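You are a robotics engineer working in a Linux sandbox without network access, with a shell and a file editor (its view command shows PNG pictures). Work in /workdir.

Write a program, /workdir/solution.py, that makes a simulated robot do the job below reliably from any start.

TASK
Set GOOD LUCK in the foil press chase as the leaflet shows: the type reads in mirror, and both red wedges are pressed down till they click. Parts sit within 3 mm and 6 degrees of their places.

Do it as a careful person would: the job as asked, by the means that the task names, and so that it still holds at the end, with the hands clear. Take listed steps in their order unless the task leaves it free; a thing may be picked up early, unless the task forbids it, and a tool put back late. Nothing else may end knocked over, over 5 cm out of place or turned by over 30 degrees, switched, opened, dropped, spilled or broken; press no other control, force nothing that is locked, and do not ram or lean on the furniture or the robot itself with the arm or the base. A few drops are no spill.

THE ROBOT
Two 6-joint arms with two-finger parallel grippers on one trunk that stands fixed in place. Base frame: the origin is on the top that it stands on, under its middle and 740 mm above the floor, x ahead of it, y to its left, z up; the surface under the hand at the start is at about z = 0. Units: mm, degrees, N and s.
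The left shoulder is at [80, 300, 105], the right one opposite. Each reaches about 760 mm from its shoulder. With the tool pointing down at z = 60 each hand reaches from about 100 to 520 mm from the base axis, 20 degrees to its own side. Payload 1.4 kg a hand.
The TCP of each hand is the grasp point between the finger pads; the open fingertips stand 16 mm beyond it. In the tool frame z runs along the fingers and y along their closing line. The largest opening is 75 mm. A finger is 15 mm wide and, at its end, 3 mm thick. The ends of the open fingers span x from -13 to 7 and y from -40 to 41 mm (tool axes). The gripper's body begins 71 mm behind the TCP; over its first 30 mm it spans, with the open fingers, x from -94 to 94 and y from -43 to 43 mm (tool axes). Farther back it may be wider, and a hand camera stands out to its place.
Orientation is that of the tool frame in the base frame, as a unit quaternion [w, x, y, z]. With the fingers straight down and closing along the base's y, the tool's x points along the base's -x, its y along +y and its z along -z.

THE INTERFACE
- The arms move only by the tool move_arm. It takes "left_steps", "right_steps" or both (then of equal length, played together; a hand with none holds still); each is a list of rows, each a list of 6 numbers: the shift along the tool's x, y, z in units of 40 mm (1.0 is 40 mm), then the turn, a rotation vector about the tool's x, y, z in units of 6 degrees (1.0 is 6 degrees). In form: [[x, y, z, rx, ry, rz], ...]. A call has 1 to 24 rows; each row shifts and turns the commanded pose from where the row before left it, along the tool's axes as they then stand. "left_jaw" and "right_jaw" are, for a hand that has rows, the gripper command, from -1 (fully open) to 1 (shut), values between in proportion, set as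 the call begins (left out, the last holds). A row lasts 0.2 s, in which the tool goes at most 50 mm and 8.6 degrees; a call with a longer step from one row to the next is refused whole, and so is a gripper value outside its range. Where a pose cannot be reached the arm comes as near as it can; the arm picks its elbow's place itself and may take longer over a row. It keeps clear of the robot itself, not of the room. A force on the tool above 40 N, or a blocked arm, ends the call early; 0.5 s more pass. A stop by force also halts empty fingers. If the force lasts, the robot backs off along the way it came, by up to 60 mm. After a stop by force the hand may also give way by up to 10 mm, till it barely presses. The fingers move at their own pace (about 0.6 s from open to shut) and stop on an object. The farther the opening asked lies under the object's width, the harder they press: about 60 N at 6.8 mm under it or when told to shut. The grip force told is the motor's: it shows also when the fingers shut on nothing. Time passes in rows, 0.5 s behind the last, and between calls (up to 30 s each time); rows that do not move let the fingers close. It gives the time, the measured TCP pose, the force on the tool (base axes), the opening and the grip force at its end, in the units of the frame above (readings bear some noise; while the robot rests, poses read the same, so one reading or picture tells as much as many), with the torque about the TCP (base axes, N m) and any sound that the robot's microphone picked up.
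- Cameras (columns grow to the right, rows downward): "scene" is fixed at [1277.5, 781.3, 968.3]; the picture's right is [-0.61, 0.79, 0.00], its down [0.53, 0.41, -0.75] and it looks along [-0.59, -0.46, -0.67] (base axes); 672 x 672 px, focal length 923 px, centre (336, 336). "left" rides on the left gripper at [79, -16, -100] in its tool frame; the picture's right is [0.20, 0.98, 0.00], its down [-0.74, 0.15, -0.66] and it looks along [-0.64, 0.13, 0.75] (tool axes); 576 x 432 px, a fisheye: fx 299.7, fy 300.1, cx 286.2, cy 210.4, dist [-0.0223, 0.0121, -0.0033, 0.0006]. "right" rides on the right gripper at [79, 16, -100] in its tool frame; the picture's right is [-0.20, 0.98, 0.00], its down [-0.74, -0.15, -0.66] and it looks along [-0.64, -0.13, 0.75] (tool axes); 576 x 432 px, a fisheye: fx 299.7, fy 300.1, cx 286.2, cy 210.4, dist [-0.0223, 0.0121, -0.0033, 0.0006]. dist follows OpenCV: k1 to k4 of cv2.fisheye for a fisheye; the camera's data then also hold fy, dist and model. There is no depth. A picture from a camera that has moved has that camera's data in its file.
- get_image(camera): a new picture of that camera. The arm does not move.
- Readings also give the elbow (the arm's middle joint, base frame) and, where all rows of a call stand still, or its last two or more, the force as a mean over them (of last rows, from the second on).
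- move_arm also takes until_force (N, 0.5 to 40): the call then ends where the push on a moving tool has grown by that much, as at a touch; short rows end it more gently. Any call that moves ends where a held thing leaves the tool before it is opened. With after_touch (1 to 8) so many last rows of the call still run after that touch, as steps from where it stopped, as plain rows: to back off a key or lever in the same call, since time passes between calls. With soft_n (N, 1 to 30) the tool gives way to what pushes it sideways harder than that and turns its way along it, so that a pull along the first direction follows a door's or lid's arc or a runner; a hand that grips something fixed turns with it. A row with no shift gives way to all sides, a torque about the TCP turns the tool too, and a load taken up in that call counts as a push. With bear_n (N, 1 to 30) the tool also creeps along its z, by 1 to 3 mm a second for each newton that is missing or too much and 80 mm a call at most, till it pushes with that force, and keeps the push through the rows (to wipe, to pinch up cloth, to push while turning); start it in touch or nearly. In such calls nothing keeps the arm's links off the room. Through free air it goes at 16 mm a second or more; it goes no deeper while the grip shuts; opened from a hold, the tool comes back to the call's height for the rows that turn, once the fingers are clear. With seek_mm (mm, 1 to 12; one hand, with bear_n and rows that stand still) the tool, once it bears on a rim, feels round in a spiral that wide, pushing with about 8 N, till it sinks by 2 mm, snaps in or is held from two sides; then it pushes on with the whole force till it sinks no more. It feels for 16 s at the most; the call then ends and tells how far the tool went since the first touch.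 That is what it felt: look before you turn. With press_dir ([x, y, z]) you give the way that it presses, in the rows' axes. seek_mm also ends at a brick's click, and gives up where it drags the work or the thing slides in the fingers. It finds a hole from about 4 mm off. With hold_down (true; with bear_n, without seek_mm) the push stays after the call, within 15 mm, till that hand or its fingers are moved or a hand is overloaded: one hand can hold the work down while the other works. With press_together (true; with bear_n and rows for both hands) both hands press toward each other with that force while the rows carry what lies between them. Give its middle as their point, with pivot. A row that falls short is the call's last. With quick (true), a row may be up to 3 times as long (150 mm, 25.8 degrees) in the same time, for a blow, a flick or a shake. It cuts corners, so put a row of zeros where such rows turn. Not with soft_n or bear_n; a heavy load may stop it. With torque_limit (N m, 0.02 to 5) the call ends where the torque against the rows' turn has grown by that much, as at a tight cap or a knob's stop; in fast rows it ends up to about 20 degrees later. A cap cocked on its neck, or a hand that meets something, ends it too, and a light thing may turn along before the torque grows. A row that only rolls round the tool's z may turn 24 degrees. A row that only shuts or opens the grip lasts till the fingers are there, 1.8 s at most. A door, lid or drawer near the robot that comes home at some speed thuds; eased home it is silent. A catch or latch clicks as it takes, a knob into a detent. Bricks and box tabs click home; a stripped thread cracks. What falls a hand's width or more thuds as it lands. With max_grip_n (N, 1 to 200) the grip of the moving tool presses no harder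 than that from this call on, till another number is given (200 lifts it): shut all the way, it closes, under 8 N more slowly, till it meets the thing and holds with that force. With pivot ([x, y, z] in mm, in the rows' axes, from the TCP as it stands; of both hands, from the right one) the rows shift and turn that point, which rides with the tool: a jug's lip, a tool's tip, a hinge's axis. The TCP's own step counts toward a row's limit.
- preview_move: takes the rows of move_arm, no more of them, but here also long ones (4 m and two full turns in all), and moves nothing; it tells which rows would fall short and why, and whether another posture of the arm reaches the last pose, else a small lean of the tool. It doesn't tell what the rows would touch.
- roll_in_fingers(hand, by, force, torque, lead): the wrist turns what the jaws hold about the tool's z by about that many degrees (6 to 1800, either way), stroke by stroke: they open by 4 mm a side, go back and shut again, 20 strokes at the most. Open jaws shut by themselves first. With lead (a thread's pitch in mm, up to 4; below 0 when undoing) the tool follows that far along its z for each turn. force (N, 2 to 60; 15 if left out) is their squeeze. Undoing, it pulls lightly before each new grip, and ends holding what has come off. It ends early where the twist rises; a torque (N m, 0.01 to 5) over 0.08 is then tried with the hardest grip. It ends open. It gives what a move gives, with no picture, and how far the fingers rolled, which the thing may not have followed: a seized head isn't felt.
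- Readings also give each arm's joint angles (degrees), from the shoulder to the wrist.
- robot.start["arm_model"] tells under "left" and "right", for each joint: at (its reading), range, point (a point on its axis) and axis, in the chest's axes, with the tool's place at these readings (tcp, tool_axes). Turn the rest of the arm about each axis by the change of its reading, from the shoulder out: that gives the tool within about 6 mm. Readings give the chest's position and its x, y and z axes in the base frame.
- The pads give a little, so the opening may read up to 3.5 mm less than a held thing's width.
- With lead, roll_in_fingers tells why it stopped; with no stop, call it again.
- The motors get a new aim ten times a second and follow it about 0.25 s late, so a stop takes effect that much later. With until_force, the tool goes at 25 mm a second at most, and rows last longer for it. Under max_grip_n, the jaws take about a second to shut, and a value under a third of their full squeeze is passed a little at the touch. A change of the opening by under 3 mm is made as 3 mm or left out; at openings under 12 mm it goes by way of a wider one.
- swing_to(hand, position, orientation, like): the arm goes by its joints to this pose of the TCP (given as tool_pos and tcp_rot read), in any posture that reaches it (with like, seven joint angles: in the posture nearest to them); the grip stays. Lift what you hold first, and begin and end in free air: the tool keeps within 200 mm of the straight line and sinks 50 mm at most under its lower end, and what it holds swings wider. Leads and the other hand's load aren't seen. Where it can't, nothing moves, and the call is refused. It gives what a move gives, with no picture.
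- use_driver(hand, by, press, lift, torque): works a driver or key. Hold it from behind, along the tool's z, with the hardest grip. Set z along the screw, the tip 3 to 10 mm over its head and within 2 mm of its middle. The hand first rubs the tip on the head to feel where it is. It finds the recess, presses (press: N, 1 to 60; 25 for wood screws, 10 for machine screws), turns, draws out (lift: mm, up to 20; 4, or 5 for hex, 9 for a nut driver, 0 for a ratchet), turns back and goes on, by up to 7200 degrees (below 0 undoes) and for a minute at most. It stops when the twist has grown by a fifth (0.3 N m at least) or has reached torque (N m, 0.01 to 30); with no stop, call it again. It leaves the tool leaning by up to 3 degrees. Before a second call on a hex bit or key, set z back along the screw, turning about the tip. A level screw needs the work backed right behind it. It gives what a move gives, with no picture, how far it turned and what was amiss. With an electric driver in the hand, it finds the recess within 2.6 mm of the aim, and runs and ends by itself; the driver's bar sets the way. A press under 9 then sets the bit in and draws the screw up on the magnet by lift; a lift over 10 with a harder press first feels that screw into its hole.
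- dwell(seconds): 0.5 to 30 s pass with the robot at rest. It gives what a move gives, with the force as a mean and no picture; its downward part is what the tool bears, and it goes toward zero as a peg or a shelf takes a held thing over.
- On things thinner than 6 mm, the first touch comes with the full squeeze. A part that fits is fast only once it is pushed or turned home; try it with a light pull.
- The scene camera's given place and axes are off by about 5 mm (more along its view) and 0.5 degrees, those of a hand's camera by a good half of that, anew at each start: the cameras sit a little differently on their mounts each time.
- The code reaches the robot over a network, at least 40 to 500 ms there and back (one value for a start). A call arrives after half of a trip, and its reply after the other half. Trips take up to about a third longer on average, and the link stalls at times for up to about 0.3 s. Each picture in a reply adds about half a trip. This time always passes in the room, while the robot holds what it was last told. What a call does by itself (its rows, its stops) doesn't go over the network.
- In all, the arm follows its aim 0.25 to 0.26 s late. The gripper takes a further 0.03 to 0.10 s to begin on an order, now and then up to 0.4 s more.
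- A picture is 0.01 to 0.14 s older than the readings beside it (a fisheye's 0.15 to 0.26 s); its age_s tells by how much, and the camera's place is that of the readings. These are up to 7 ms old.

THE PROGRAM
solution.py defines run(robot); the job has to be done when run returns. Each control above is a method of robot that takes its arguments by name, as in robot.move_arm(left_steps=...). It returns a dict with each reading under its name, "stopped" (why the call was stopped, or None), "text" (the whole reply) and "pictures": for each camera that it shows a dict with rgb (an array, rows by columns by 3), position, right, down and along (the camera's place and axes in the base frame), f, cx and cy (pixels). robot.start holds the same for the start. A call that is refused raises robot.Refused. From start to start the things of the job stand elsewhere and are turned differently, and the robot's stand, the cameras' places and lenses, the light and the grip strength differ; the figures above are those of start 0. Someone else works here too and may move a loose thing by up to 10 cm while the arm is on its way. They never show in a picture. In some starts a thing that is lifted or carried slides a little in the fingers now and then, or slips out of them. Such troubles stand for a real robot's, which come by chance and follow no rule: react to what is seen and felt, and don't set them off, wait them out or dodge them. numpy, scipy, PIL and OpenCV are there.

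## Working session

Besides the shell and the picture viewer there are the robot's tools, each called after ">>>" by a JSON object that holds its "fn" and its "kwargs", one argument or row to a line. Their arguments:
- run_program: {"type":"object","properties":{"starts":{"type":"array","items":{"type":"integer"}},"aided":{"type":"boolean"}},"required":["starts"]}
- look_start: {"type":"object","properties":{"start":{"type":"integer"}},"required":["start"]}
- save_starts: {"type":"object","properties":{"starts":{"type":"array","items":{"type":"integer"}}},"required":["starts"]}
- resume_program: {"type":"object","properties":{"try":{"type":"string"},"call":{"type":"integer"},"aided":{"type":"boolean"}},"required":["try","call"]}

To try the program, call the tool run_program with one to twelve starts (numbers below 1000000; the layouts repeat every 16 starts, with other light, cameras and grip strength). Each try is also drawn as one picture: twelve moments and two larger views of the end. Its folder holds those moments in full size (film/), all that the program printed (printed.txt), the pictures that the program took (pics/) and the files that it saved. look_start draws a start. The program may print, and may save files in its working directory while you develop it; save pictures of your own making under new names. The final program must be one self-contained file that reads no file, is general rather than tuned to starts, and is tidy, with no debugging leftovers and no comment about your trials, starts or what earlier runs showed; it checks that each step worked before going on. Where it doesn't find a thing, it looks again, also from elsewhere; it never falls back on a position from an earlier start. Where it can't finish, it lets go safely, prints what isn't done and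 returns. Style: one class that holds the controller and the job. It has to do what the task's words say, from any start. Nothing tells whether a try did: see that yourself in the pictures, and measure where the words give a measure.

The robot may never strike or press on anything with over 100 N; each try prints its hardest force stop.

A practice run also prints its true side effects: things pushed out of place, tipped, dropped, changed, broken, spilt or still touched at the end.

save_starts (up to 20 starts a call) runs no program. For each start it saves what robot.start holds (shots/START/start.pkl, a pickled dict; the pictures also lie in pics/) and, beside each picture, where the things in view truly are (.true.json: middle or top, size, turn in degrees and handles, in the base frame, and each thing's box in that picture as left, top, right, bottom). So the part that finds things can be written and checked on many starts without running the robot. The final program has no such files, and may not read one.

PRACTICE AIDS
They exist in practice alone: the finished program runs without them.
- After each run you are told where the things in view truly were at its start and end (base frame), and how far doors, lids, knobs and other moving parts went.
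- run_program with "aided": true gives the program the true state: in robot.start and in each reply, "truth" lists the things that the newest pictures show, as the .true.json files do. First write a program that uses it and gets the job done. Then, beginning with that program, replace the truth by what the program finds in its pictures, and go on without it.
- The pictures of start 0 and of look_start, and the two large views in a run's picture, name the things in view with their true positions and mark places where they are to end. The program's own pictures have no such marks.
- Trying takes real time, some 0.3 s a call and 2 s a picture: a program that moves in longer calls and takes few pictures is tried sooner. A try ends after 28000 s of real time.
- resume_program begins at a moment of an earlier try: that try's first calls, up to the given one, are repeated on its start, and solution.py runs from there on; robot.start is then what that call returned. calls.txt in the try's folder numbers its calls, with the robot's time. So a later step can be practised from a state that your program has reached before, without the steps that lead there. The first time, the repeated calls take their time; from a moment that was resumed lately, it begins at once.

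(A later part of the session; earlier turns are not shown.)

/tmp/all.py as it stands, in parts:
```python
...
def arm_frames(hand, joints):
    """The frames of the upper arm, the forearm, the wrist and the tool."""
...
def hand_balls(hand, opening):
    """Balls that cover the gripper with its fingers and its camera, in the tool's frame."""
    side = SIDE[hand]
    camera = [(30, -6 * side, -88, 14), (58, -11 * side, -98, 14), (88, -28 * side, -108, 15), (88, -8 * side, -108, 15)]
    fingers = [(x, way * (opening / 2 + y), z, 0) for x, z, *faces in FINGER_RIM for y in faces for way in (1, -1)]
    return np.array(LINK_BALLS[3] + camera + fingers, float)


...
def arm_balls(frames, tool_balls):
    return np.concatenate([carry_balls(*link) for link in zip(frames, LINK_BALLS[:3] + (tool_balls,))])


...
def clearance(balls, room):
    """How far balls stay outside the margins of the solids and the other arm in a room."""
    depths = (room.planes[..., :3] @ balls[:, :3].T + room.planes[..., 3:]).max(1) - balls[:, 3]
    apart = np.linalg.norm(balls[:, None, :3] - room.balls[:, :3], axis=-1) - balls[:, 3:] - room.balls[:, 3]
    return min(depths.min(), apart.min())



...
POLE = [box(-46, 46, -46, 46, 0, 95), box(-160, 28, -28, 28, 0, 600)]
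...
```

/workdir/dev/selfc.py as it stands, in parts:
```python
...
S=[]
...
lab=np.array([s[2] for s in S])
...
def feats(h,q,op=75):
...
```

```bash
cd /workdir && cat src/g_plan.py src/g_plan2.py src/h_job.py
```

```text
    # ------------------------------------------------------------ searching

    def shown(self, hand, tool):
        """How well the hand's camera would show each point of the bench from this pose, from 0 to 1."""
        view = Record(**{**vars(self.views[hand]), "pose": tool @ self.mount[hand]})
        eye = view.pose[:3, 3]
        clear = sample(self.outlook[hand], pixels_of(view, np.eye(4), BENCH)[None], cv2.INTER_NEAREST)[0] > 0
        clear &= in_range(view, BENCH) & ~is_hidden(eye, BENCH, POLE[:1] + TURRETS, 5)
        if self.leaflet:
            back = invert(self.pose_of(self.leaflet))
            clear &= ~is_hidden(carry(back, eye), carry(back, BENCH), LEAFLET.solids, 5)
        return clear * ((420 - np.linalg.norm(BENCH - eye, axis=1)) / 160).clip(0, 1)

    def survey(self, is_done, centre, spread=220.0, pictures=30):
        """Looks over the bench, from the centre outwards, until is_done() holds."""
        wanted = np.exp(-np.linalg.norm(BENCH - centre, axis=1) / spread)
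        stands = [(hand, tool, self.shown(hand, tool)) for hand in self.outlook for tool in VIEWPOINTS[hand]]
        while stands and pictures and not is_done():
            doubtful = sum(np.linalg.norm(BENCH - self.middle_of(part), axis=1) < 30
                           for part in self.parts if part.name == "block")
            worth = [shown @ (wanted * (1 + 10 * doubtful)) / (1 + np.abs(solve(hand, tool) - self.joints[hand]).max() / 200
                                                               + 0.5 * (hand != self.working))
                     for hand, tool, shown in stands]
            for index in np.argsort(worth)[::-1]:
                (hand, tool, shown), stands[index] = stands[index], None
                if self.is_free(hand, tool, WIDEST, self.room(hand, parked=True), 15, (0,)):
                    break
            else:
                break
            stands, pictures = [stand for stand in stands if stand], pictures - 1
            try:
                self.travel(hand, tool, WIDEST)
            except RuntimeError:
                continue
            self.look(hand)
            wanted *= 1 - 0.9 * shown
        return is_done()

    # ------------------------------------------------------------ planning

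    def free_spots(self, part):
        """Places on the bench where a part may be put down to be taken afresh."""
        known = np.array([self.middle_of(thing) for thing in self.parts + [self.chase] if thing.name != "block"])
        room = self.room("left", without=part, parked=True)
        room.planes = room.planes[1:]
        radius = np.linalg.norm(part.shape.size[:2]) / 2 + (10 if part.name == "bar" else 24)
        spots = [spot for spot in BENCH[self.scanned] if np.linalg.norm(known - spot, axis=1).min() < 160
                 and clearance(np.r_[spot[:2], 2, radius][None], room) > 0]
        chosen = [self.middle_of(part)]
        for spot in sorted(spots, key=lambda spot: np.linalg.norm(spot - known[-1])):
            if np.linalg.norm(np.array(chosen) - spot, axis=1).min() > 55 and len(chosen) < 22:
                chosen.append(spot)
        return chosen

    def is_free(self, hand, tool, opening, room, spare=0.0, heights=(0, 12, LIFT)):
        """Whether an arm keeps clear of everything at this pose and on the way down to it."""
        balls, errors = hand_balls(hand, opening), self.errors(hand)
        return all(self.clearance_at(hand, joints_to_read(hand, above(tool, height), errors), balls, room) > spare
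                   for height in heights)

    def hold_costs(self, poses, grasps, usable, least, skew=0):
        """The cost of each hand and grasp at each of a part's poses; infinite where the joints can't."""
        tools = skewed(poses[:, None] @ grasps.poses[usable], skew)
        lean = np.degrees(np.arccos(-tools[..., 2, 2].clip(-1, 1)))
        costs = np.full((len(poses), 2, len(usable)), np.inf)
        for side, hand in enumerate(SIDE):
            room = np.minimum(*(leeway(joints_to_read(hand, at, self.errors(hand))) for at in (tools, above(tools, LIFT))))
            cost = 6 + grasps.costs[usable] + (lean / 25) ** 2 + (14 - room).clip(0) / 4
            costs[:, side, usable] = np.where((room >= least) & (hand in self.outlook), cost, np.inf)
        return costs.reshape(len(poses), -1)

    def plan(self, part, seat, skew=0):
        """The next move that brings a part towards its seat, by way of the bench if need be.

        The part's poses and the holds on it form a graph, in which the cheapest chain is sought."""
        grasps, hands = list_grasps(part.name), list(SIDE)
        rooms = {hand: self.room(hand, without=part, parked=True) for hand in hands}
        seats = [self.pose_of(self.chase) @ seat @ turn(Z, yaw) for yaw in ((0, 180) if part.name in TWO_WAY else (0,))]
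        poses = np.array([self.pose_of(part)] + seats)
        ends = len(poses)

        def hold(column):
            return hands[column // len(grasps.poses)], column % len(grasps.poses)

        def fits(row, column):
            hand, index = hold(column)
            tool = skewed(poses[row] @ grasps.poses[index], 0 if row else skew)
            opening = grasps.widths[index] + (RELEASE if 0 < row < ends else GAPE + abs(skew) / 2)
            return self.is_free(hand, tool, opening, rooms[hand], 0.0 if row < ends else 0.5)

        costs = np.concatenate([self.hold_costs(poses[:1], grasps, grasps.on_face[part.face], 1.5, skew)]
                               + [self.hold_costs(pose[None], grasps, usable, 4) for pose, usable in zip(seats, grasps.seating)])
        for row, column in np.argwhere(np.isfinite(costs)):
            if not fits(row, column):
                costs[row, column] = np.inf
        if not np.isfinite(costs[0]).any():
            return None
        if not np.isfinite(costs[0] + costs[1:].min(0)).any():
            faces = sorted({0, part.face} | ({1, 2} if part.face == 5 else set()))
            traits = np.c_[grasps.poses[:, :3, :3].reshape(-1, 9).round(3) + 0.0, grasps.on_face[faces].T,
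                           np.isfinite(costs).reshape(2 * ends, -1).T]
            distinct = np.isin(np.arange(len(traits)), np.unique(traits, axis=0, return_index=True)[1])
            for face, spot in product(faces, self.free_spots(part)):
                rests = np.array([lying(part.shape, face, np.r_[spot[:2], yaw]) for yaw in range(0, 360, 15)])
                detour = np.linalg.norm(spot - self.middle_of(self.chase)) / 400
                costs = np.r_[costs, self.hold_costs(rests, grasps, grasps.on_face[face] & distinct, 7) + detour]
                poses = np.r_[poses, rests]
        for _ in range(300):
            links = cheapest_chain(costs, range(1, ends))
            if not links:
                return None
            faults = [link for link in links if link[0] >= ends and not fits(*link)]
            if not faults:
                hand, index = hold(links[0][1])
                return Record(hand=hand, grasp=grasps.poses[index], width=grasps.widths[index], skew=skew,
                              goal=poses[links[1][0]], seats=links[1][0] < ends, count=len(links) // 2)
            costs[faults[0]] = np.inf
        return None

    # ------------------------------------------------------------ handling

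    def glide(self, hand, *poses, step=8.0, **options):
        """Leads the tool along straight lines through true poses."""
        return self.send(hand, [self.read_as(hand, pose) for pose in poses], step, **options)

    def lead(self, part, *poses, **options):
        """Leads a held part through poses."""
        return self.glide(part.where, *[pose @ invert(part.local) for pose in poses], **options)

    def rise(self, hand):
        self.glide(hand, above(self.tool(hand), LIFT))

    def holds(self, hand, width):
        return -4.5 < self.reply[hand + "_opening"] - width < 2

    def forget(self, part):
        self.parts = [other for other in self.parts if other is not part]
        self.held = {hand: None if held is part else held for hand, held in self.held.items()}

    def pick(self, part, move):
        """Takes a part off the bench. Tells whether the hand has it."""
        hand, opening = move.hand, move.width + GAPE + abs(move.skew) / 2
        planned = skewed(self.pose_of(part) @ move.grasp, move.skew)
        self.travel(hand, above(planned, LIFT), opening)
        for thorough in (True, False):
            self.look(hand, thorough, part)
            tool = skewed(self.pose_of(part) @ move.grasp, move.skew)
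            length, angle = gap(planned, tool)
            if not any(part is other for other in self.parts) or length > 10 or angle > 10:
                return False
            if thorough and not self.is_free(hand, tool, opening, self.room(hand, without=part), -2):
                return False
            if gap(self.tool(hand), tool)[0] > 2 and self.glide(hand, tool):
                self.rise(hand)
                return False
        self.set_jaw(hand, 0)
        if not self.holds(hand, move.width):
            self.set_jaw(hand, opening)
            self.rise(hand)
            return False
        pads = self.tool(hand) @ shift(z=PAD)
        miss = untwist(invert(pads) @ skewed(self.pose_of(part) @ move.grasp, move.skew) @ shift(z=PAD))
        part.grip = part.local = about(PAD * Z, twist(miss * [1, 0, 1, 0, 1, 0])) @ invert(move.grasp)
        part.where, part.width, self.held[hand] = hand, move.width, part
        self.rise(hand)
        return True

    def bring(self, part, pose):
        """Carries a held part to well above a pose, and looks."""
        hand = part.where
        self.travel(hand, above(pose @ invert(part.local), LIFT))
        self.look(hand)

    def release(self, part, gape):
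        hand = part.where
        self.glide(hand, self.tool(hand), rest=0)
        self.set_jaw(hand, part.width + gape)
        self.held[hand] = None

    def set_down(self, part, pose):
        hand = part.where
        self.bring(part, pose)
        self.lead(part, above(pose @ invert(part.local), 8) @ part.local, shift(z=-2) @ pose)
        landed = self.pose_of(part)
        self.release(part, GAPE)
        self.lay(part, landed, 2)
        self.rise(hand)
        self.look(hand, True, part)

    def offset(self, part, seat):
        """How far a part is from its seat, in the chase's axes."""
        way = turn(Z, 180 * (part.name in TWO_WAY and self.pose_of(part)[:3, 0] @ self.pose_of(self.chase)[:3, 0] < 0))
        return untwist(invert(self.pose_of(self.chase) @ seat) @ self.pose_of(part) @ way)

    def row_end(self, seat):
        """How far the row of a seat is filled."""
        return min([part.local[0, 3] - part.shape.size[0] / 2 for part in self.parts
                    if part.where == "chase" and part.seat[1, 3] == seat[1, 3]], default=POCKET[0])

    def insert(self, part, seat, goal):
        """Sets a held part into the chase, low edge first, so that the walls guide it."""
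        hand, depth = part.where, RIM - FLOOR
        way = turn(Z, 180 * (goal[:3, 0] @ self.pose_of(self.chase)[:3, 0] < 0))
        self.bring(part, goal)
        side = np.sign(seat[1, 3]) or 1
        if part.name == "bar":
            end = 1
            pivot = np.array([end, side, 0]) * part.shape.size / 2
            stages = [(-2.5, -2.5, depth + 3, 8, 3.5, 0), (-2.5, -2.5, depth - 4.5, 8, 3.5, 0), (5, 5, depth - 5, 8, 3.5, 0),
                      (4, 1.5, depth - 5, 8, 0, 1.2), (3, 3, depth - 6, 8, 0, -1.2), (0, 0, depth - 7, 0, 0, 0),
                      (0, 0, -4, 0, 0, 0)]
        else:
            end, pivot = 1, np.zeros(3)
            free = self.row_end(seat) - seat[0, 3] - part.shape.size[0] / 2
            back = min(free, 0) - 4.5 if part.name != "wedge" else (free - 0.3) / 2
            stages = [(back, -1.5, depth + 4.5, 7, 0, 0), (back, -1.5, depth - 3.5, 7, 0, 0), (back, 6, depth - 4.5, 7, 0, 0),
                      (back, 1, depth - 7, 0, 0, 0)]
            if part.name != "wedge":
                stages += [(back, 0, 1.5, 0, 0, 0), (10, 0, 1, 0, 0, 0), (3, 0, -3, 0, 0, 0)]
            else:
                stages += [(back, 0, 0, 0, 0, 0), (back, 0, -4, 0, 0, 0), (back, 0, -8, 0, 0, 0), (back, 0, -12, 0, 0, 0), (back, 0, -17, 0, 0, 0), (back, 0, -22, 0, 0, 0), (back, 0, -27, 0, 0, 0)]

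        def at(x, y, z, roll, pitch, yaw):
            tilt = turn(Z, side * end * yaw) @ turn(Y, end * pitch) @ turn(X, -side * roll)
            return self.pose_of(self.chase) @ seat @ shift(end * x, side * y, z) @ about(pivot, tilt) @ way

        self.lead(part, at(*np.add(stages[0], (0, 0, 13, 0, 0, 0))), at(*stages[0]))
        self.look(hand, False)
        for stage in stages:
            self.lead(part, at(*stage), step=2)
            self.probe(part, seat, stage)
        self.look(hand, False)
        self.probe(part, seat, None)
        local = invert(self.pose_of(self.chase)) @ self.pose_of(part)
        self.release(part, RELEASE)
        part.where, part.local, part.seat = "chase", local, seat
        self.rise(hand)
        self.look(hand)
        self.probe(part, seat, 'after')

    def choose(self, name, seat):
        """The part of this name that is easiest to set, and its next move."""
        for skew in (0, 15, -15, 30, -30, 42, -42):
            moves = [(part, self.plan(part, seat, skew)) for part in self.loose(name)]
            moves = [(part, move) for part, move in moves if move]
            if moves:
                return min(moves, key=lambda pair: pair[1].count)
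        raise RuntimeError("no way to take it")

    def set_part(self, name, seat):
        for _ in range(8):
            if not self.survey(lambda: self.loose(name), self.middle_of(self.chase)):
                raise RuntimeError("not found")
            part, move = self.choose(name, seat)
            if self.pick(part, move):
                if move.seats:
                    return self.insert(part, seat, move.goal)
                self.set_down(part, move.goal)

    def work(self):
        self.find_fixtures()
        self.survey(self.has_all, self.middle_of(self.chase))
        for name, seat in seats():
            self.set_part(name, seat)

    # ------------------------------------------------------------ the job

    def find_fixtures(self):
        """Finds the chase and the leaflet's stand; the arms draw back if they hide one of them."""
        for hand in SIDE:
            self.find_fingers(self.take_view(hand))
        for attempt in range(3):
            for camera in ["scene"] + list(self.outlook) * (attempt > 0):
                view = self.take_view(camera)
                for name, shape in (("chase", CHASE), ("leaflet", LEAFLET)):
                    fit = None if getattr(self, name) else find_fixture(view, shape)
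                    if fit:
                        setattr(self, name, self.new_thing(name, shape, fit.pose))
                        self.note(view, getattr(self, name), fit)
            if self.chase and self.leaflet and len(self.outlook) == 2:
                return
            for hand, side in SIDE.items():
                self.drive(hand, aimed(hand, *PARKED, roll=-side * 50 * attempt, lean=15))
                if hand not in self.outlook:
                    self.find_fingers(self.take_view(hand))
        if not (self.chase and self.outlook):
            raise RuntimeError("the chase was not found")

    def loose(self, name):
        return [part for part in self.parts if part.name == name and part.where == "bench"]

    def has_all(self):
        wanted = [name for name, _ in seats()]
        return all(sum(part.name == name for part in self.parts) >= wanted.count(name) for name in wanted)
```

```bash
cd /workdir && cat dev/harness.py dev/build.py dev/tr.sh dev/v.py dev/ld.py dev/t_plan.py dev/x4.py dev/x5.py dev/selfc.py dev/selfc2.py dev/lib.py
```

```text
# ======== development harness (not part of the final program)
import pickle, os, time, traceback, base64, zlib, sys
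np.set_printoptions(precision=2, suppress=True, linewidth=200)
TRACE = []


def say(*a, **k):
    TRACE.append(' '.join(map(str, a)))
    with open(TRACE_FILE, 'a') as f: f.write(TRACE[-1] + '\n')


TRACE_FILE = 'trace.txt'


class Logged:
    def __init__(s, robot):
        s.r, s.log, s.n, s.truth = robot, [], 0, None
        s.Refused = robot.Refused
        s.start = robot.start
        s.truth = robot.start.get('truth')
        s.log.append(('start', {}, s.strip(robot.start)))

    def strip(s, r):
        r = dict(r)
        r['pictures'] = {c: {**p, 'rgb': cv2.imencode('.png', p['rgb'])[1]} for c, p in r.get('pictures', {}).items()}
        return r

    def __getattr__(s, name):
        def call(**k):
            s.n += 1
            try:
                r = getattr(s.r, name)(**k)
            except s.Refused as e:
                s.log.append((name, k, ('refused', str(e)))); say('REFUSED', e); raise
            s.log.append((name, k, s.strip(r)))
            if r.get('truth'): s.truth = r['truth']
            if name != 'get_image':
                if r.get('stopped'): say(f'  [{s.n}] STOPPED', r['stopped'])
                for key in r:
                    if 'sound' in key or 'heard' in key: say(f'  [{s.n}]', key, r[key])
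            return r
        return call


def overlay(J, view, tag=''):
    im = view.image.astype(np.uint8)[..., ::-1].copy()
    im = cv2.resize(im, None, fx=2, fy=2, interpolation=cv2.INTER_CUBIC)
    for t in J.parts + [J.chase, J.leaflet]:
        if t:
            for a in visible_edges(view, t.shape, J.pose_of(t)).pixels:
                cv2.circle(im, tuple(np.round(((a + .5) * 2 - .5) * 16).astype(int)), 14,
                           (255, 255, 0) if t.seen is view else (0, 0, 255), -1, cv2.LINE_AA, 4)
    cv2.putText(im, f'{J.robot.n} {tag}', (3, 22), 0, .8, (0, 255, 255), 2)
    os.makedirs(DBG, exist_ok=True)
    cv2.imwrite(f'{DBG}/{J.robot.n:04d}.jpg', im, [cv2.IMWRITE_JPEG_QUALITY, 85])


def describe(a):
    if isinstance(a, Record):
        if hasattr(a, 'shape'): return f'<{a.name}>'
        if hasattr(a, 'grasp'): return f'<{a.hand} lean {np.degrees(np.arctan2(-a.grasp[2,0], -a.grasp[2,2])):.0f} seats {a.seats} n {a.count} skew {a.skew} goal {a.goal[:2,3].round()}>'
        return '<rec>'
    if isinstance(a, np.ndarray) and a.shape == (4, 4): return f'{a[:3,3].round(1)}h{heading(a[:,0]):.0f}'
    if callable(a): return "fn"
    if isinstance(a, (list, tuple)): return " ".join(map(describe, a))
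    return str(a)[:60]


def traced(name):
    old = getattr(TypeSetter, name, None)
    if not old: return
    def new(J, *a, **k):
        t0 = time.process_time()
        say(f"[{J.robot.n}] {J.reply['clock']:.0f}s > {name}", *map(describe, a), flush=True)
        try:
            r = old(J, *a, **k)
        except RuntimeError as e:
            say(f'[{J.robot.n}] ! {name} raised', e); raise
        if r is not None or name == 'plan': say(f'[{J.robot.n}] < {name}', describe(r), f'cpu {time.process_time() - t0:.1f}')
        return r
    setattr(TypeSetter, name, new)


_look = TypeSetter.look
def look(J, hand, *a, **k):
    old = list(J.parts); t0 = time.process_time()
    v = _look(J, hand, *a, **k)
    isin = lambda p, l: any(p is o for o in l)
    new = [(p.name, p.face, *J.middle_of(p)[:2].round().astype(int).tolist()) for p in J.parts if not isin(p, old)]
    gone = [p.name for p in old if not isin(p, J.parts)]
    say(f'  [{J.robot.n}] look {hand}', describe(J.tool(hand)), 'C' if J.chase.seen is v else '-', 'L' if J.leaflet and J.leaflet.seen is v else '-',
          ' '.join(p.name + {'bench': '', 'chase': '*'}.get(p.where, '^') for p in J.parts if p.seen is v and isin(p, old)), f'NEW {new}' if new else '', f'GONE {gone}' if gone else '', f'{time.process_time() - t0:.1f}s')
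    overlay(J, v)
    return v
TypeSetter.look = look
for _n in ('find_fixtures', 'survey', 'plan', 'pick', 'set_down', 'insert', 'set_part', 'press', 'lock', 'check', 'let_go', 'push'): traced(_n)
DBG = 'dbg'


def show_map(J):
    for p in J.parts: say('   ', p.name, p.where, p.face, J.middle_of(p).round(1), round(heading(J.pose_of(p)[:, 0]), 1))
    say('    chase', J.state[J.chase.slots], 'leaflet', J.leaflet and J.state[J.leaflet.slots])
    for h in SIDE: say('   ', h, J.errors(h))


def freeze(J):
    d = dict(vars(J)); d.pop('robot')
    d['views'] = {c: Record(**{k: x for k, x in vars(v).items() if k in ('bend', 'focal', 'centre', 'camera')}) for c, v in J.views.items()}
    import copy
    d = copy.copy(d); memo = {}
    def cp(t):
        if t is None: return None
        if id(t) not in memo: memo[id(t)] = Record(**{**vars(t), 'seen': None, 'shape': None})
        return memo[id(t)]
    d['parts'] = [cp(p) for p in J.parts]; d['chase'] = cp(J.chase); d['leaflet'] = cp(J.leaflet)
    d['held'] = {h: cp(p) for h, p in J.held.items()}
    d['reply'] = {k: x for k, x in J.reply.items() if k != 'pictures'}
    return zlib.compress(pickle.dumps(d))


def thaw(J, blob):
    vars(J).update(pickle.loads(zlib.decompress(blob)))
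    for p in J.parts: p.shape = SHAPES[p.name]
    J.chase.shape = CHASE
    if J.leaflet: J.leaflet.shape = LEAFLET


def checkpoint(J):
    os.makedirs('ck', exist_ok=True)
    open(f'ck/{J.robot.n}.bin', 'wb').write(freeze(J)); say(f'[{J.robot.n}] checkpoint')


def probe(J, part, seat, stage):
    h = J.working
    say(f'    [{J.robot.n}]', part.name, stage, 'at', J.offset(part, seat).round(1), 'F', (J.pose_of(J.chase)[:3, :3].T @ J.reply[h + '_wrist_force']).round(1), 'open', J.reply[h + '_opening'])
TypeSetter.probe = probe
_set_part = TypeSetter.set_part
def set_part(J, *a):
    checkpoint(J)
    return _set_part(J, *a)
TypeSetter.set_part = set_part
_held = TypeSetter.find_held
def find_held(J, view):
    p = J.held[view.camera]; r = _held(J, view)
    if p.where in SIDE: say('    held', p.name, p.seen is view, untwist(about(-PAD * Z, p.local @ invert(p.grip))).round(1))
    return r
TypeSetter.find_held = find_held


def experiment(J):
    J.work()


def run(robot):
    R = Logged(robot)
    J = TypeSetter(R)
    try:
        if STATE:
            thaw(J, base64.b64decode(STATE)); R.n = STATE_CALL
        experiment(J)
    except Exception:
        say(traceback.format_exc()); print(traceback.format_exc()[-600:])
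    finally:
        try: show_map(J)
        except Exception: pass
        pickle.dump(R.log, open('log.pkl', 'wb'))
"""build.py [final] | [exp=FILE] [ck=RUN/ck/N.bin]"""
import sys,glob,base64,os
a=dict(x.split('=') if '=' in x else (x,1) for x in sys.argv[1:])
s=''.join(open(f).read() for f in sorted(glob.glob('/workdir/src/[a-z]_*.py')))
if 'final' not in a:
    s+=open('/workdir/dev/harness.py').read()
    if 'exp' in a: s+='\n\n'+open(a['exp']).read()
    if 'ck' in a: s+=f"\nSTATE={base64.b64encode(open(a['ck'],'rb').read())!r}\nSTATE_CALL={int(os.path.basename(a['ck'])[:-4])}\n"
    else: s+='\nSTATE=None\n'
open('/workdir/solution.py','w').write(s);compile(s,'solution.py','exec');print(len(s.splitlines()),'lines')
#!/bin/bash
# tr.sh [run-prefix] : trace without the map dump
d=$(ls -d /workdir/runs/${1}* | tail -1); echo $d; grep -v -E '^    \S+ (bench|chase) [0-9]|^    (left|right|chase) \[' $d/trace.txt | cut -c1-${W:-190}
import sys,glob,cv2
sys.path.insert(0,'/workdir/dev')
from mont import mont
d=sorted(glob.glob(f'/workdir/runs/{sys.argv[1]}*'))[-1];ims=[]
for a in sys.argv[2:]:
    n,*c=a.split(':');im=cv2.imread(f'{d}/dbg/{int(n):04d}.jpg')
    if c:
        x,y,r=map(int,c[0].split(',')) if c[0] else (576,380,260)
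        im=cv2.resize(im[max(0,y-r):y+r,max(0,x-r):x+r],(640,640),interpolation=cv2.INTER_CUBIC);cv2.putText(im,n,(3,22),0,.8,(0,255,255),2)
    elif len(sys.argv)>3: im=cv2.resize(im,None,fx=.6,fy=.6,interpolation=cv2.INTER_AREA)
    ims.append(im)
cv2.imwrite('/workdir/dev/m0.png',mont(ims,min(len(ims),2 if len(ims)<5 else 3)))
import sys,glob,pickle,time
sys.path.insert(0,'/workdir/dev')
from mont import mont
open('/tmp/all.py','w').write(''.join(open(f).read() for f in sorted(glob.glob('/workdir/src/[a-z]_*.py'))));exec(compile(open('/tmp/all.py').read(),'/tmp/all.py','exec'))
_src=dict(globals())
exec(compile(open('/workdir/dev/harness.py').read(),'/workdir/dev/harness.py','exec'))
TRACE_FILE='/dev/stdout';DBG='/tmp/dbg'
def say(*a,**k): print(*a)
def checkpoint(J): pass
def rundir(r): return sorted(glob.glob(f'/workdir/runs/{r}*'))[-1]
def unstrip(r):
    r=dict(r);r['pictures']={c:{**p,'rgb':cv2.imdecode(p['rgb'],1)} for c,p in r.get('pictures',{}).items()};return r
class Replay:
    class Refused(Exception): pass
    def __init__(s,r,n=None):
        s.log=pickle.load(open(rundir(r)+'/log.pkl','rb'));s.start=unstrip(s.log[0][2])
        cks=[int(f.split('/')[-1][:-4]) for f in glob.glob(rundir(r)+'/ck/*.bin')]
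        src=open(rundir(r)+'/solution.py').read()
        s.base=int(src.split('STATE_CALL=')[-1]) if 'STATE_CALL=' in src else 0
        s.n=s.base if n is None else n
    def at(s,n): return s.log[n-s.base]
    def __getattr__(s,name):
        def call(**k):
            s.n+=1;nm,kk,r=s.at(s.n)
            assert nm==name,(s.n,nm,name)
            return unstrip(r)
        return call
def load(r,n=None):
    R=Replay(r,n);J=TypeSetter(R)
    if n is not None: thaw(J,open(f'{rundir(r)}/ck/{n}.bin','rb').read())
    return J
def goto(J,n):
    """takes the readings of the last move before call n"""
    k=n-1
    while J.robot.at(k)[0] in ('get_image','preview_move'): k-=1
    J.take_reply(J.robot.at(k)[2]);J.robot.n=n-1
    for h in SIDE: J.jaw[h]=J.reply[h+'_opening']
from lib import *
import time
exec(''.join(open(f).read() for f in sorted(glob.glob('src/[e-g]_*.py'))))
CH={0:(449,165,180),1:(234,5,-90),2:(282,4,-90),3:(341,-220,-45),4:(286,-1,-90),5:(291,57,-90),6:(295,-198,-90),7:(285,91,-90),8:(286,42,-90),9:(281,6,-90),10:(272,0,-90),11:(407,-115,0),12:(284,0,-90),13:(447,159,180),14:(225,0,-90),15:(278,1,-90)}
def setup(n):
    S=pickle.load(open(f'shots/{n}/start.pkl','rb'))
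    class R: start=S
    J=TypeSetter(R);J.outlook=dict(left=1,right=1);J.scanned[:]=True
    J.chase=J.new_thing('chase',CHASE,shift(*CH[n][:2])@turn(Z,CH[n][2]));seen=[]
    for c in ('scene','left','right'):
        for t in json.load(open(f'shots/{n}/pics/000_{c}.true.json'))['things']:
            if t['centre'] in seen: continue
            seen.append(t['centre']);nm=truth_name(t)
            if nm=='leaflet':
                if not J.leaflet: J.leaflet=J.new_thing('leaflet',LEAFLET,shift(*t['centre'][:2])@turn(Z,t['yaw'])@shift(0,-96.5))
            else: J.parts.append(J.new_thing(nm,SHAPES[nm],truth_pose(t)))
    return J
if __name__=='__main__':
  for n in map(int,sys.argv[1:]):
    J=setup(n);out=[];t0=time.time();tot=0
    for name,seat in seats():
        c=[p for p in J.parts if p.name==name and p.where=='bench']
        if not c: out.append(name+':absent');continue
        p=c[0];s=name+':'
        for k in range(5):
            for skew in (0,15,-15,30,-30,42,-42):
                m=J.plan(p,seat,skew)
                if m: break
            if not m: s+=f'FAIL{J.middle_of(p)[:2].round()}';break
            T=J.pose_of(p)@m.grasp;tot+=1
            s+=f"{m.hand[0]}{np.degrees(np.arcsin(T[2,0])):.0f}"+(f's{skew}' if skew else '')+' '
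            if m.seats: break
            J.lay(p,m.goal)
        p.where='chase';p.local=seat;out.append(s)
    print(n,tot,round(time.time()-t0),'| '.join(out),flush=True)
def experiment(J):
    for name, seat in seats()[4:]:
        J.set_part(name, seat)
    checkpoint(J)
def experiment(J):
    out = []; rng = np.random.default_rng(1)
    for h in SIDE:
        J.drive(h, aimed(h, *PARKED))
    for h in SIDE:
        J.drive(h, aimed(h, 25, 280, 110))
        q0 = solve(h, J.command[h]); n = 0
        while n < 330:
            if n % 2: T = aimed(h, rng.uniform(-40, 100), rng.uniform(70, 220), rng.uniform(15, 110), rng.uniform(-118, 118), rng.uniform(-45, 35))
            else: T = shift(rng.uniform(40, 200), SIDE[h] * rng.uniform(-130, 170), rng.uniform(15, 110)) @ turn(Z, rng.uniform(-180, 180)) @ turn(Y, rng.uniform(-45, 35)) @ DOWN
            q = solve(h, T)
            if leeway(q) < 1.5: continue
            n += 1
            qs = [q0 + (q - q0) * s for s in np.r_[0, 0.15, 0.3, np.linspace(0.45, 1, 22)]]
            P = [arm_frames(h, x)[3] for x in qs]
            rows = [(untwist(invert(a) @ b) / [40, 40, 40, 6, 6, 6]).tolist() for a, b in zip(P, P[1:])]
            try: out.append((h, qs[1:], J.robot.r.preview_move(**{h + '_steps': rows})['text']))
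            except J.robot.Refused as e: say(e)
        J.drive(h, aimed(h, *PARKED))
    pickle.dump((out, {h: J.errors(h) for h in SIDE}), open('prev.pkl', 'wb'))
exec(open('/workdir/dev/ld.py').read())
import re
out,err=pickle.load(open(sorted(glob.glob('runs/*/prev.pkl'))[-1],'rb'))
S=[]
for h,qs,t in out:
    m=re.search(r'\(row (\d+)',t);k=int(m.group(1))-1 if m else 24
    for q in qs[max(0,k-4):k]: S.append((h,q,0))
    if m: S.append((h,qs[k],1))
lab=np.array([s[2] for s in S])
groups=dict(fore=slice(3,9),wrist=slice(9,13),body=slice(13,28),cyl=slice(28,30),cam=slice(30,34),fing=slice(34,None))
def feats(h,q,op=75):
    F=arm_frames(h,q);B=arm_balls(F,hand_balls(h,op));f={}
    sh=F[0][:3,3];up=F[0][:3,2]
    for g,sl in groups.items():
        b=B[sl];p=b[:,:3]
        f[g,'turret']=(np.hypot(np.hypot(*(p-ROOT[h])[:,:2].T),(p[:,2]-105).clip(0))-b[:,3]).min()
        f[g,'pole']=(np.hypot(p[:,0],p[:,1])-b[:,3]).min()
        if g not in('fore',):
            t=((p-sh)@up).clip(0,264);f[g,'upper']=(np.linalg.norm(p-sh-t[:,None]*up,axis=1)-b[:,3]).min()
    return f
if __name__=='__main__':
    Fs=[feats(h,q) for h,q,_ in S];left=lab==1
    for k in Fs[0]:
        v=np.array([f[k] for f in Fs]);th=v[lab==0].min();c=(v<th)&(lab==1);left=left&~c
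        print(k,'ok min',np.sort(v[lab==0])[[0,3,10,30]],'explains',c.sum())
    print(left.sum(),'unexplained of',lab.sum())
    for i in np.nonzero(lab==1)[0][:40]:
        h,q,_=S[i];T=arm_frames(h,q)[3];f=Fs[i]
        print(h[0],q.round(),T[:3,3].round(),*[f'{min((f[k],k[0]) for k in f if k[1]==o)[1]}-{o} {min(f[k] for k in f if k[1]==o):.0f}' for o in('turret','pole','upper')])
__name__='x';exec(open('/workdir/dev/selfc.py').read())
from scipy.optimize import minimize
# mirror everything to the left arm
Fr=np.array([np.array(arm_frames('left',q)) for h,q,_ in S]);Q=np.array([q for _,q,_ in S])
HB=hand_balls('left',75);B=np.array([arm_balls(f,HB) for f in Fr])
import matplotlib;matplotlib.use('Agg');import matplotlib.pyplot as plt
fig,ax=plt.subplots(2,3,figsize=(18,11))
up=np.einsum('nij,nbj->nbi',np.array([invert(f[0])[:3] for f in Fr]),np.concatenate([B[...,:3],np.ones(B.shape[:2]+(1,))],-1))
Fs=[feats('left',q) for q in Q]
d=lambda o:np.array([min(f[k] for k in f if k[1]==o and k[0]!='fore') for f in Fs])
T=Fr[:,3,:3,3]
near=(d('turret')<120)
for l,c in((0,'g'),(1,'r')):
    m=(lab==l)&near;ax[0,0].plot(d('turret')[m],d('upper')[m],c+'.',ms=3+3*l)
    m=(lab==l);ax[0,1].plot(Q[m,2],Q[m,3],c+'.',ms=3+3*l);ax[0,2].plot(Q[m,2],Q[m,1],c+'.',ms=3+3*l)
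    m=(lab==l)&~near;ax[1,0].plot(T[m,0],T[m,1],c+'.',ms=3+3*l)
m=lab==0;P=B[m][:,9:].reshape(-1,4);k=(np.abs(P[:,1])<25)&(P[:,0]<150);ax[1,1].plot(P[k,0]-P[k,3],P[k,2],'g.',ms=1)
k=(P[:,2]<200)&(np.hypot(P[:,0],P[:,1])<150);u=P[k,:2]*(1-P[k,3:]/np.hypot(P[k,0],P[k,1])[:,None]);ax[1,2].scatter(u[:,0],u[:,1],c=P[k,2],s=3)
for a in ax.ravel():a.grid()
plt.tight_layout();plt.savefig('dev/m0.png',dpi=80)
import glob,pickle,json,sys
sys.path.insert(0,'/workdir/dev')
from mont import mont
for _f in sorted(glob.glob('/workdir/src/[a-d]_*.py')): exec(compile(open(_f).read(),_f,'exec'))
np.set_printoptions(precision=2,suppress=True,linewidth=170)
def crop(view,pose,shape,r=50,s=4,draw=True,others=(),txt=None):
    c=pixels_of(view,pose,shape.middle);o=np.round(c-r).astype(int)
    M=np.float32([[s,0,(-o[0]+.5)*s-.5],[0,s,(-o[1]+.5)*s-.5]])
    im=cv2.warpAffine(view.image,M,(int(2*r*s),int(2*r*s)),flags=cv2.INTER_CUBIC).clip(0,255).astype(np.uint8)[:,:,::-1].copy()
    if draw:
        for a in visible_edges(view,shape,pose,others).pixels: cv2.circle(im,tuple(np.round(((a-o+.5)*s-.5)*16).astype(int)),16,(255,255,0),-1,cv2.LINE_AA,4)
    if txt: cv2.putText(im,txt,(3,14),0,.5,(0,255,255))
    return im
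def truth_name(t):
    n=t['name'].split();return n[1].upper() if n[0]=='letter' else n[-1]
def truth_pose(t):
    T=shift(*t['centre'][:2])@turn(Z,t['yaw'])
    return T@shift(10.5,0,7)@turn(Y,-90) if truth_name(t)=='wedge' and t['tilt']>45 else T
```

```bash
cd /workdir && cat > dev/selfc3.py <<'E'
__name__='x';exec(open('/workdir/dev/selfc.py').read())
Q=np.array([q for _,q,_ in S]);Fs=[feats('left',q) for q in Q]
keys=list(Fs[0]);V=np.array([[f[k] for k in keys] for f in Fs])
print(len(lab),lab.sum())
for i,k in enumerate(keys):
    print(k,'ok',np.percentile(V[lab==0,i],[0,0.5,2,5,10]).round(),'bad',np.percentile(V[lab==1,i],[0,10,25,50]).round())
# greedy thresholds
th=np.full(len(keys),-99.);left=lab==1
while left.any():
    best=None
    okleft=(lab==0)&~(V<th).any(1)
    for i in range(len(keys)):
        for t in np.unique(V[left,i].round()+1):
            g=(left&(V[:,i]<t)).sum();c=(okleft&(V[:,i]<t)).sum();s=g/(c+2)
            if best is None or s>best[0]: best=(s,i,t,g,c)
    _,i,t,g,c=best;th[i]=t;left&=~(V[:,i]<t);print(keys[i],t,g,c,left.sum())
print({k:t for k,t in zip(keys,th) if t>-99})
E
python dev/selfc3.py
```

```text
2834 194
('fore', 'turret') ok [156. 166. 177. 189. 198.] bad [153. 181. 197. 205.]
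('fore', 'pole') ok [-35.  -2.  24.  45.  62.] bad [-27.  34.  73. 189.]
('wrist', 'turret') ok [108. 120. 132. 143. 153.] bad [102. 128. 148. 166.]
('wrist', 'pole') ok [-39.  -2.  17.  35.  55.] bad [-31.  28.  55. 147.]
('wrist', 'upper') ok [ 92. 105. 114. 121. 129.] bad [ 88. 108. 124. 141.]
('body', 'turret') ok [60. 73. 82. 89. 98.] bad [ 54.  77.  83. 116.]
('body', 'pole') ok [-4. 10. 29. 47. 62.] bad [ -8.  33.  74. 151.]
('body', 'upper') ok [42. 55. 64. 71. 79.] bad [37. 60. 65. 98.]
('cyl', 'turret') ok [ 91. 103. 111. 119. 128.] bad [ 85. 104. 115. 145.]
('cyl', 'pole') ok [14. 28. 45. 62. 80.] bad [  4.  46.  86. 170.]
('cyl', 'upper') ok [ 74.  86.  94. 101. 110.] bad [ 68.  87.  97. 127.]
('cam', 'turret') ok [45. 54. 61. 68. 79.] bad [ 42.  57.  69. 113.]
('cam', 'pole') ok [-11.   2.  19.  39.  69.] bad [-12.  26. 119. 195.]
('cam', 'upper') ok [26. 32. 37. 43. 50.] bad [23. 32. 39. 89.]
('fing', 'turret') ok [49. 62. 67. 74. 83.] bad [ 54.  60.  68. 111.]
('fing', 'pole') ok [ 4. 18. 30. 45. 59.] bad [  5.  29.  81. 140.]
('fing', 'upper') ok [43. 47. 51. 57. 67.] bad [36. 43. 57. 98.]
('fing', 'upper') 43.0 20 0 174
('cam', 'upper') 31.0 19 8 155
('cyl', 'pole') 20.0 7 2 148
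('fing', 'upper') 44.0 5 1 143
('cyl', 'upper') 81.0 11 5 132
('body', 'pole') -5.0 2 0 130
('cam', 'turret') 49.0 4 2 126
('fing', 'upper') 45.0 6 4 120
('fing', 'pole') 13.0 6 6 114
('cam', 'pole') -2.0 5 6 109
('cam', 'turret') 51.0 3 3 106
('fing', 'upper') 46.0 4 5 102
('wrist', 'pole') -30.0 1 0 101
('cam', 'pole') 8.0 8 14 93
('cam', 'turret') 60.0 17 37 76
('wrist', 'upper') 105.0 4 8 72
('fing', 'pole') 17.0 3 6 69
('fore', 'turret') 161.0 1 1 68
('body', 'turret') 69.0 1 1 67
('cam', 'turret') 61.0 3 8 64
('fore', 'pole') -26.0 1 2 63
('wrist', 'pole') -21.0 1 2 62
('cyl', 'turret') 108.0 4 14 58
('cam', 'pole') 10.0 2 7 56
('fing', 'pole') 35.0 13 61 43
('cam', 'turret') 62.0 2 8 41
('cam', 'upper') 33.0 2 9 39
('cam', 'turret') 65.0 3 25 36
('fing', 'turret') 63.0 1 7 35
('wrist', 'turret') 133.0 2 19 33
('cam', 'pole') 26.0 5 51 28
('fore', 'pole') 13.0 2 22 26
('wrist', 'pole') 2.0 1 10 25
('fing', 'pole') 37.0 1 10 24
('cam', 'turret') 66.0 1 12 23
('wrist', 'pole') 15.0 1 13 22
('wrist', 'pole') 46.0 6 97 16
('cam', 'upper') 37.0 1 20 15
('body', 'upper') 83.0 10 223 5
('fing', 'turret') 91.0 2 53 3
('body', 'upper') 99.0 3 124 0
{('fore', 'turret'): np.float64(161.0), ('fore', 'pole'): np.float64(13.0), ('wrist', 'turret'): np.float64(133.0), ('wrist', 'pole'): np.float64(46.0), ('wrist', 'upper'): np.float64(105.0), ('body', 'turret'): np.float64(69.0), ('body', 'pole'): np.float64(-5.0), ('body', 'upper'): np.float64(99.0), ('cyl', 'turret'): np.float64(108.0), ('cyl', 'pole'): np.float64(20.0), ('cyl', 'upper'): np.float64(81.0), ('cam', 'turret'): np.float64(66.0), ('cam', 'pole'): np.float64(26.0), ('cam', 'upper'): np.float64(37.0), ('fing', 'turret'): np.float64(91.0), ('fing', 'pole'): np.float64(37.0), ('fing', 'upper'): np.float64(46.0)}
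```

```bash
cd /workdir && cat > dev/selfc3.py <<'E'
__name__='x';exec(open('/workdir/dev/selfc.py').read())
Q=np.array([q for _,q,_ in S]);Fs=[feats('left',q) for q in Q]
G=('body','cyl','cam','fing')
up=np.array([min(f[g,'upper']+(10 if g=='cam' else 0) for g in G) for f in Fs]);tu=np.array([min(f[g,'turret'] for g in G) for f in Fs])
pl=np.array([np.resize(b.planes,(8,4))-[0,0,0,12] for b in POLE]);room=Record(planes=pl,balls=np.array([[0,0,9e3,0.]]))
po=np.array([clearance(arm_balls(arm_frames('left',q),hand_balls('left',75))[1:],room) for q in Q])
bad=(up<48)|(tu<66)|(po<0)
print('ok excluded',(bad&(lab==0)).sum(),(lab==0).sum(),'bad unexplained',(~bad&(lab==1)).sum())
for i in np.nonzero(~bad&(lab==1))[0]:
    T=arm_frames('left',Q[i])[3];print(S[i][0],Q[i].round(),T[:3,3].round(),round(up[i]),round(tu[i]),round(po[i]))
print(set(re.sub(r'[\d.]+','N',t.split('(',1)[-1]) for _,_,t in out))
print(np.sort(Q[lab==0,2])[-40:].round())
E
python dev/selfc3.py
```

```text
ok excluded 788 2640 bad unexplained 29
left [ 56. -25. 148.  56.  87. -80.] [167. 202.  19.] 79 87 53
left [ 61. -27. 136.  74. 101.  87.] [116. 178.  70.] 62 81 35
left [ 93. -25. 151.  46. 116. -92.] [163. 119.  49.] 105 113 7
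left [-37. -23. 147.  64.  74.  57.] [189. 294.  42.] 57 68 160
left [-53. -31. 144.  69.  81.  72.] [180. 345.  59.] 58 71 118
left [ 54. -19. 135.  70.  83.  39.] [ 93. 174.  71.] 65 84 59
left [-11. -30. 150.  61.  69. -94.] [187. 305.  17.] 61 68 170
left [ 54. -19. 135.  75.  60. -99.] [104. 160.  64.] 70 90 37
left [ 57. -12. 134.  67.  77.  44.] [ 79. 150.  61.] 79 98 34
left [ 66. -16. 139.  63.  85.  30.] [ 76. 173.  42.] 77 94 39
left [ 55.  -6. 140.  62.  81.  29.] [ 85. 183.  25.] 76 82 57
left [ 75. -11. 145.  61. 110. -44.] [167. 227.  31.] 63 70 15
left [ 82. -24. 141.  63.  90. -67.] [119. 166.  50.] 69 87 4
left [ 17. -33. 142.  73.  80. -97.] [183. 277.  58.] 54 71 120
left [  19.  -30.  144.   69.   81. -110.] [195. 267.  42.] 51 67 114
right [ -4. -31. 147.  64.  89.  76.] [183. 263.  40.] 58 71 103
right [ 42.  -1. 136.  68.  77.  24.] [ 99. 191.  40.] 72 77 73
right [ 64. -28. 138.  69.  97.  68.] [101. 172.  67.] 57 77 52
right [ 78. -28. 138.  66.  84. -38.] [ 97. 174.  69.] 63 73 20
right [ 70. -27. 146.  56.  59. -78.] [ 68. 137.  38.] 85 98 9
right [ 43.  -1. 133.  70.  77.  28.] [103. 179.  50.] 77 88 60
right [ 23. -32. 147.  61.  71. -68.] [174. 234.  36.] 59 72 100
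right [ 62. -28. 141.  72. 109.  92.] [130. 197.  51.] 50 69 36
right [105. -23. 136.  69.  94. -65.] [ 73. 150.  74.] 73 92 4
right [ 56.  -9. 135.  72.  86.  12.] [ 98. 208.  57.] 53 80 62
right [105. -22. 140.  64. 115.  95.] [ 49. 140.  43.] 83 100 6
right [ 55. -14. 135.  70.  83.  31.] [ 89. 180.  63.] 68 87 59
right [ -38.  -25.  142.   75.   56. -102.] [187. 326.  54.] 50 68 154
right [ 71. -10. 138.  60.  95. -28.] [135. 186.  30.] 57 70 19
{"row N: the arm would meet the robot's body; short by N mm and N degrees; no clear posture reaches the last pose from here; it does with the tool turned by [-N, N, -N] degrees about the base axes)", "row N: the arm would meet the robot's body; short by N mm and N degrees; no clear posture reaches the last pose from here; it does with the tool turned by [N, N, N] degrees about the base axes)", "row N: the arm would meet the robot's body; short by N mm and N degrees; no clear posture reaches the last pose from here; it does with the tool turned by [-N, -N, -N] degrees about the base axes)", "row N: the arm would meet the robot's body; short by N mm and N degrees; no clear posture reaches the last pose from here; it does with the tool turned by [-N, -N, N] degrees about the base axes)", "row N: the arm would meet the robot's body; short by N mm and N degrees; another posture of the arm reaches the last pose)", "row N: the arm would meet the robot's body; short by N mm and N degrees; no clear posture reaches the last pose from here)", "row N: the arm would meet the robot's body; short by N mm and N degrees; no clear posture reaches the last pose from here; it does with the tool turned by [N, N, -N] degrees about the base axes)", 'every row is in reach', "row N: the arm would meet the robot's body; short by N mm and N degrees; no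 clear posture reaches the last pose from here; it does with the tool turned by [N, -N, -N] degrees about the base axes)", "row N: the arm would meet the robot's body; short by N mm and N degrees; no clear posture reaches the last pose from here; it does with the tool turned by [-N, N, N] degrees about the base axes)"}
[146. 146. 146. 146. 146. 146. 146. 146. 146. 146. 146. 146. 146. 146. 147. 147. 147. 147. 147. 147. 147. 147. 148. 148. 148. 148. 148. 148. 148. 148. 148. 148. 149. 149. 149. 149. 149. 149. 149.
 150.]
```

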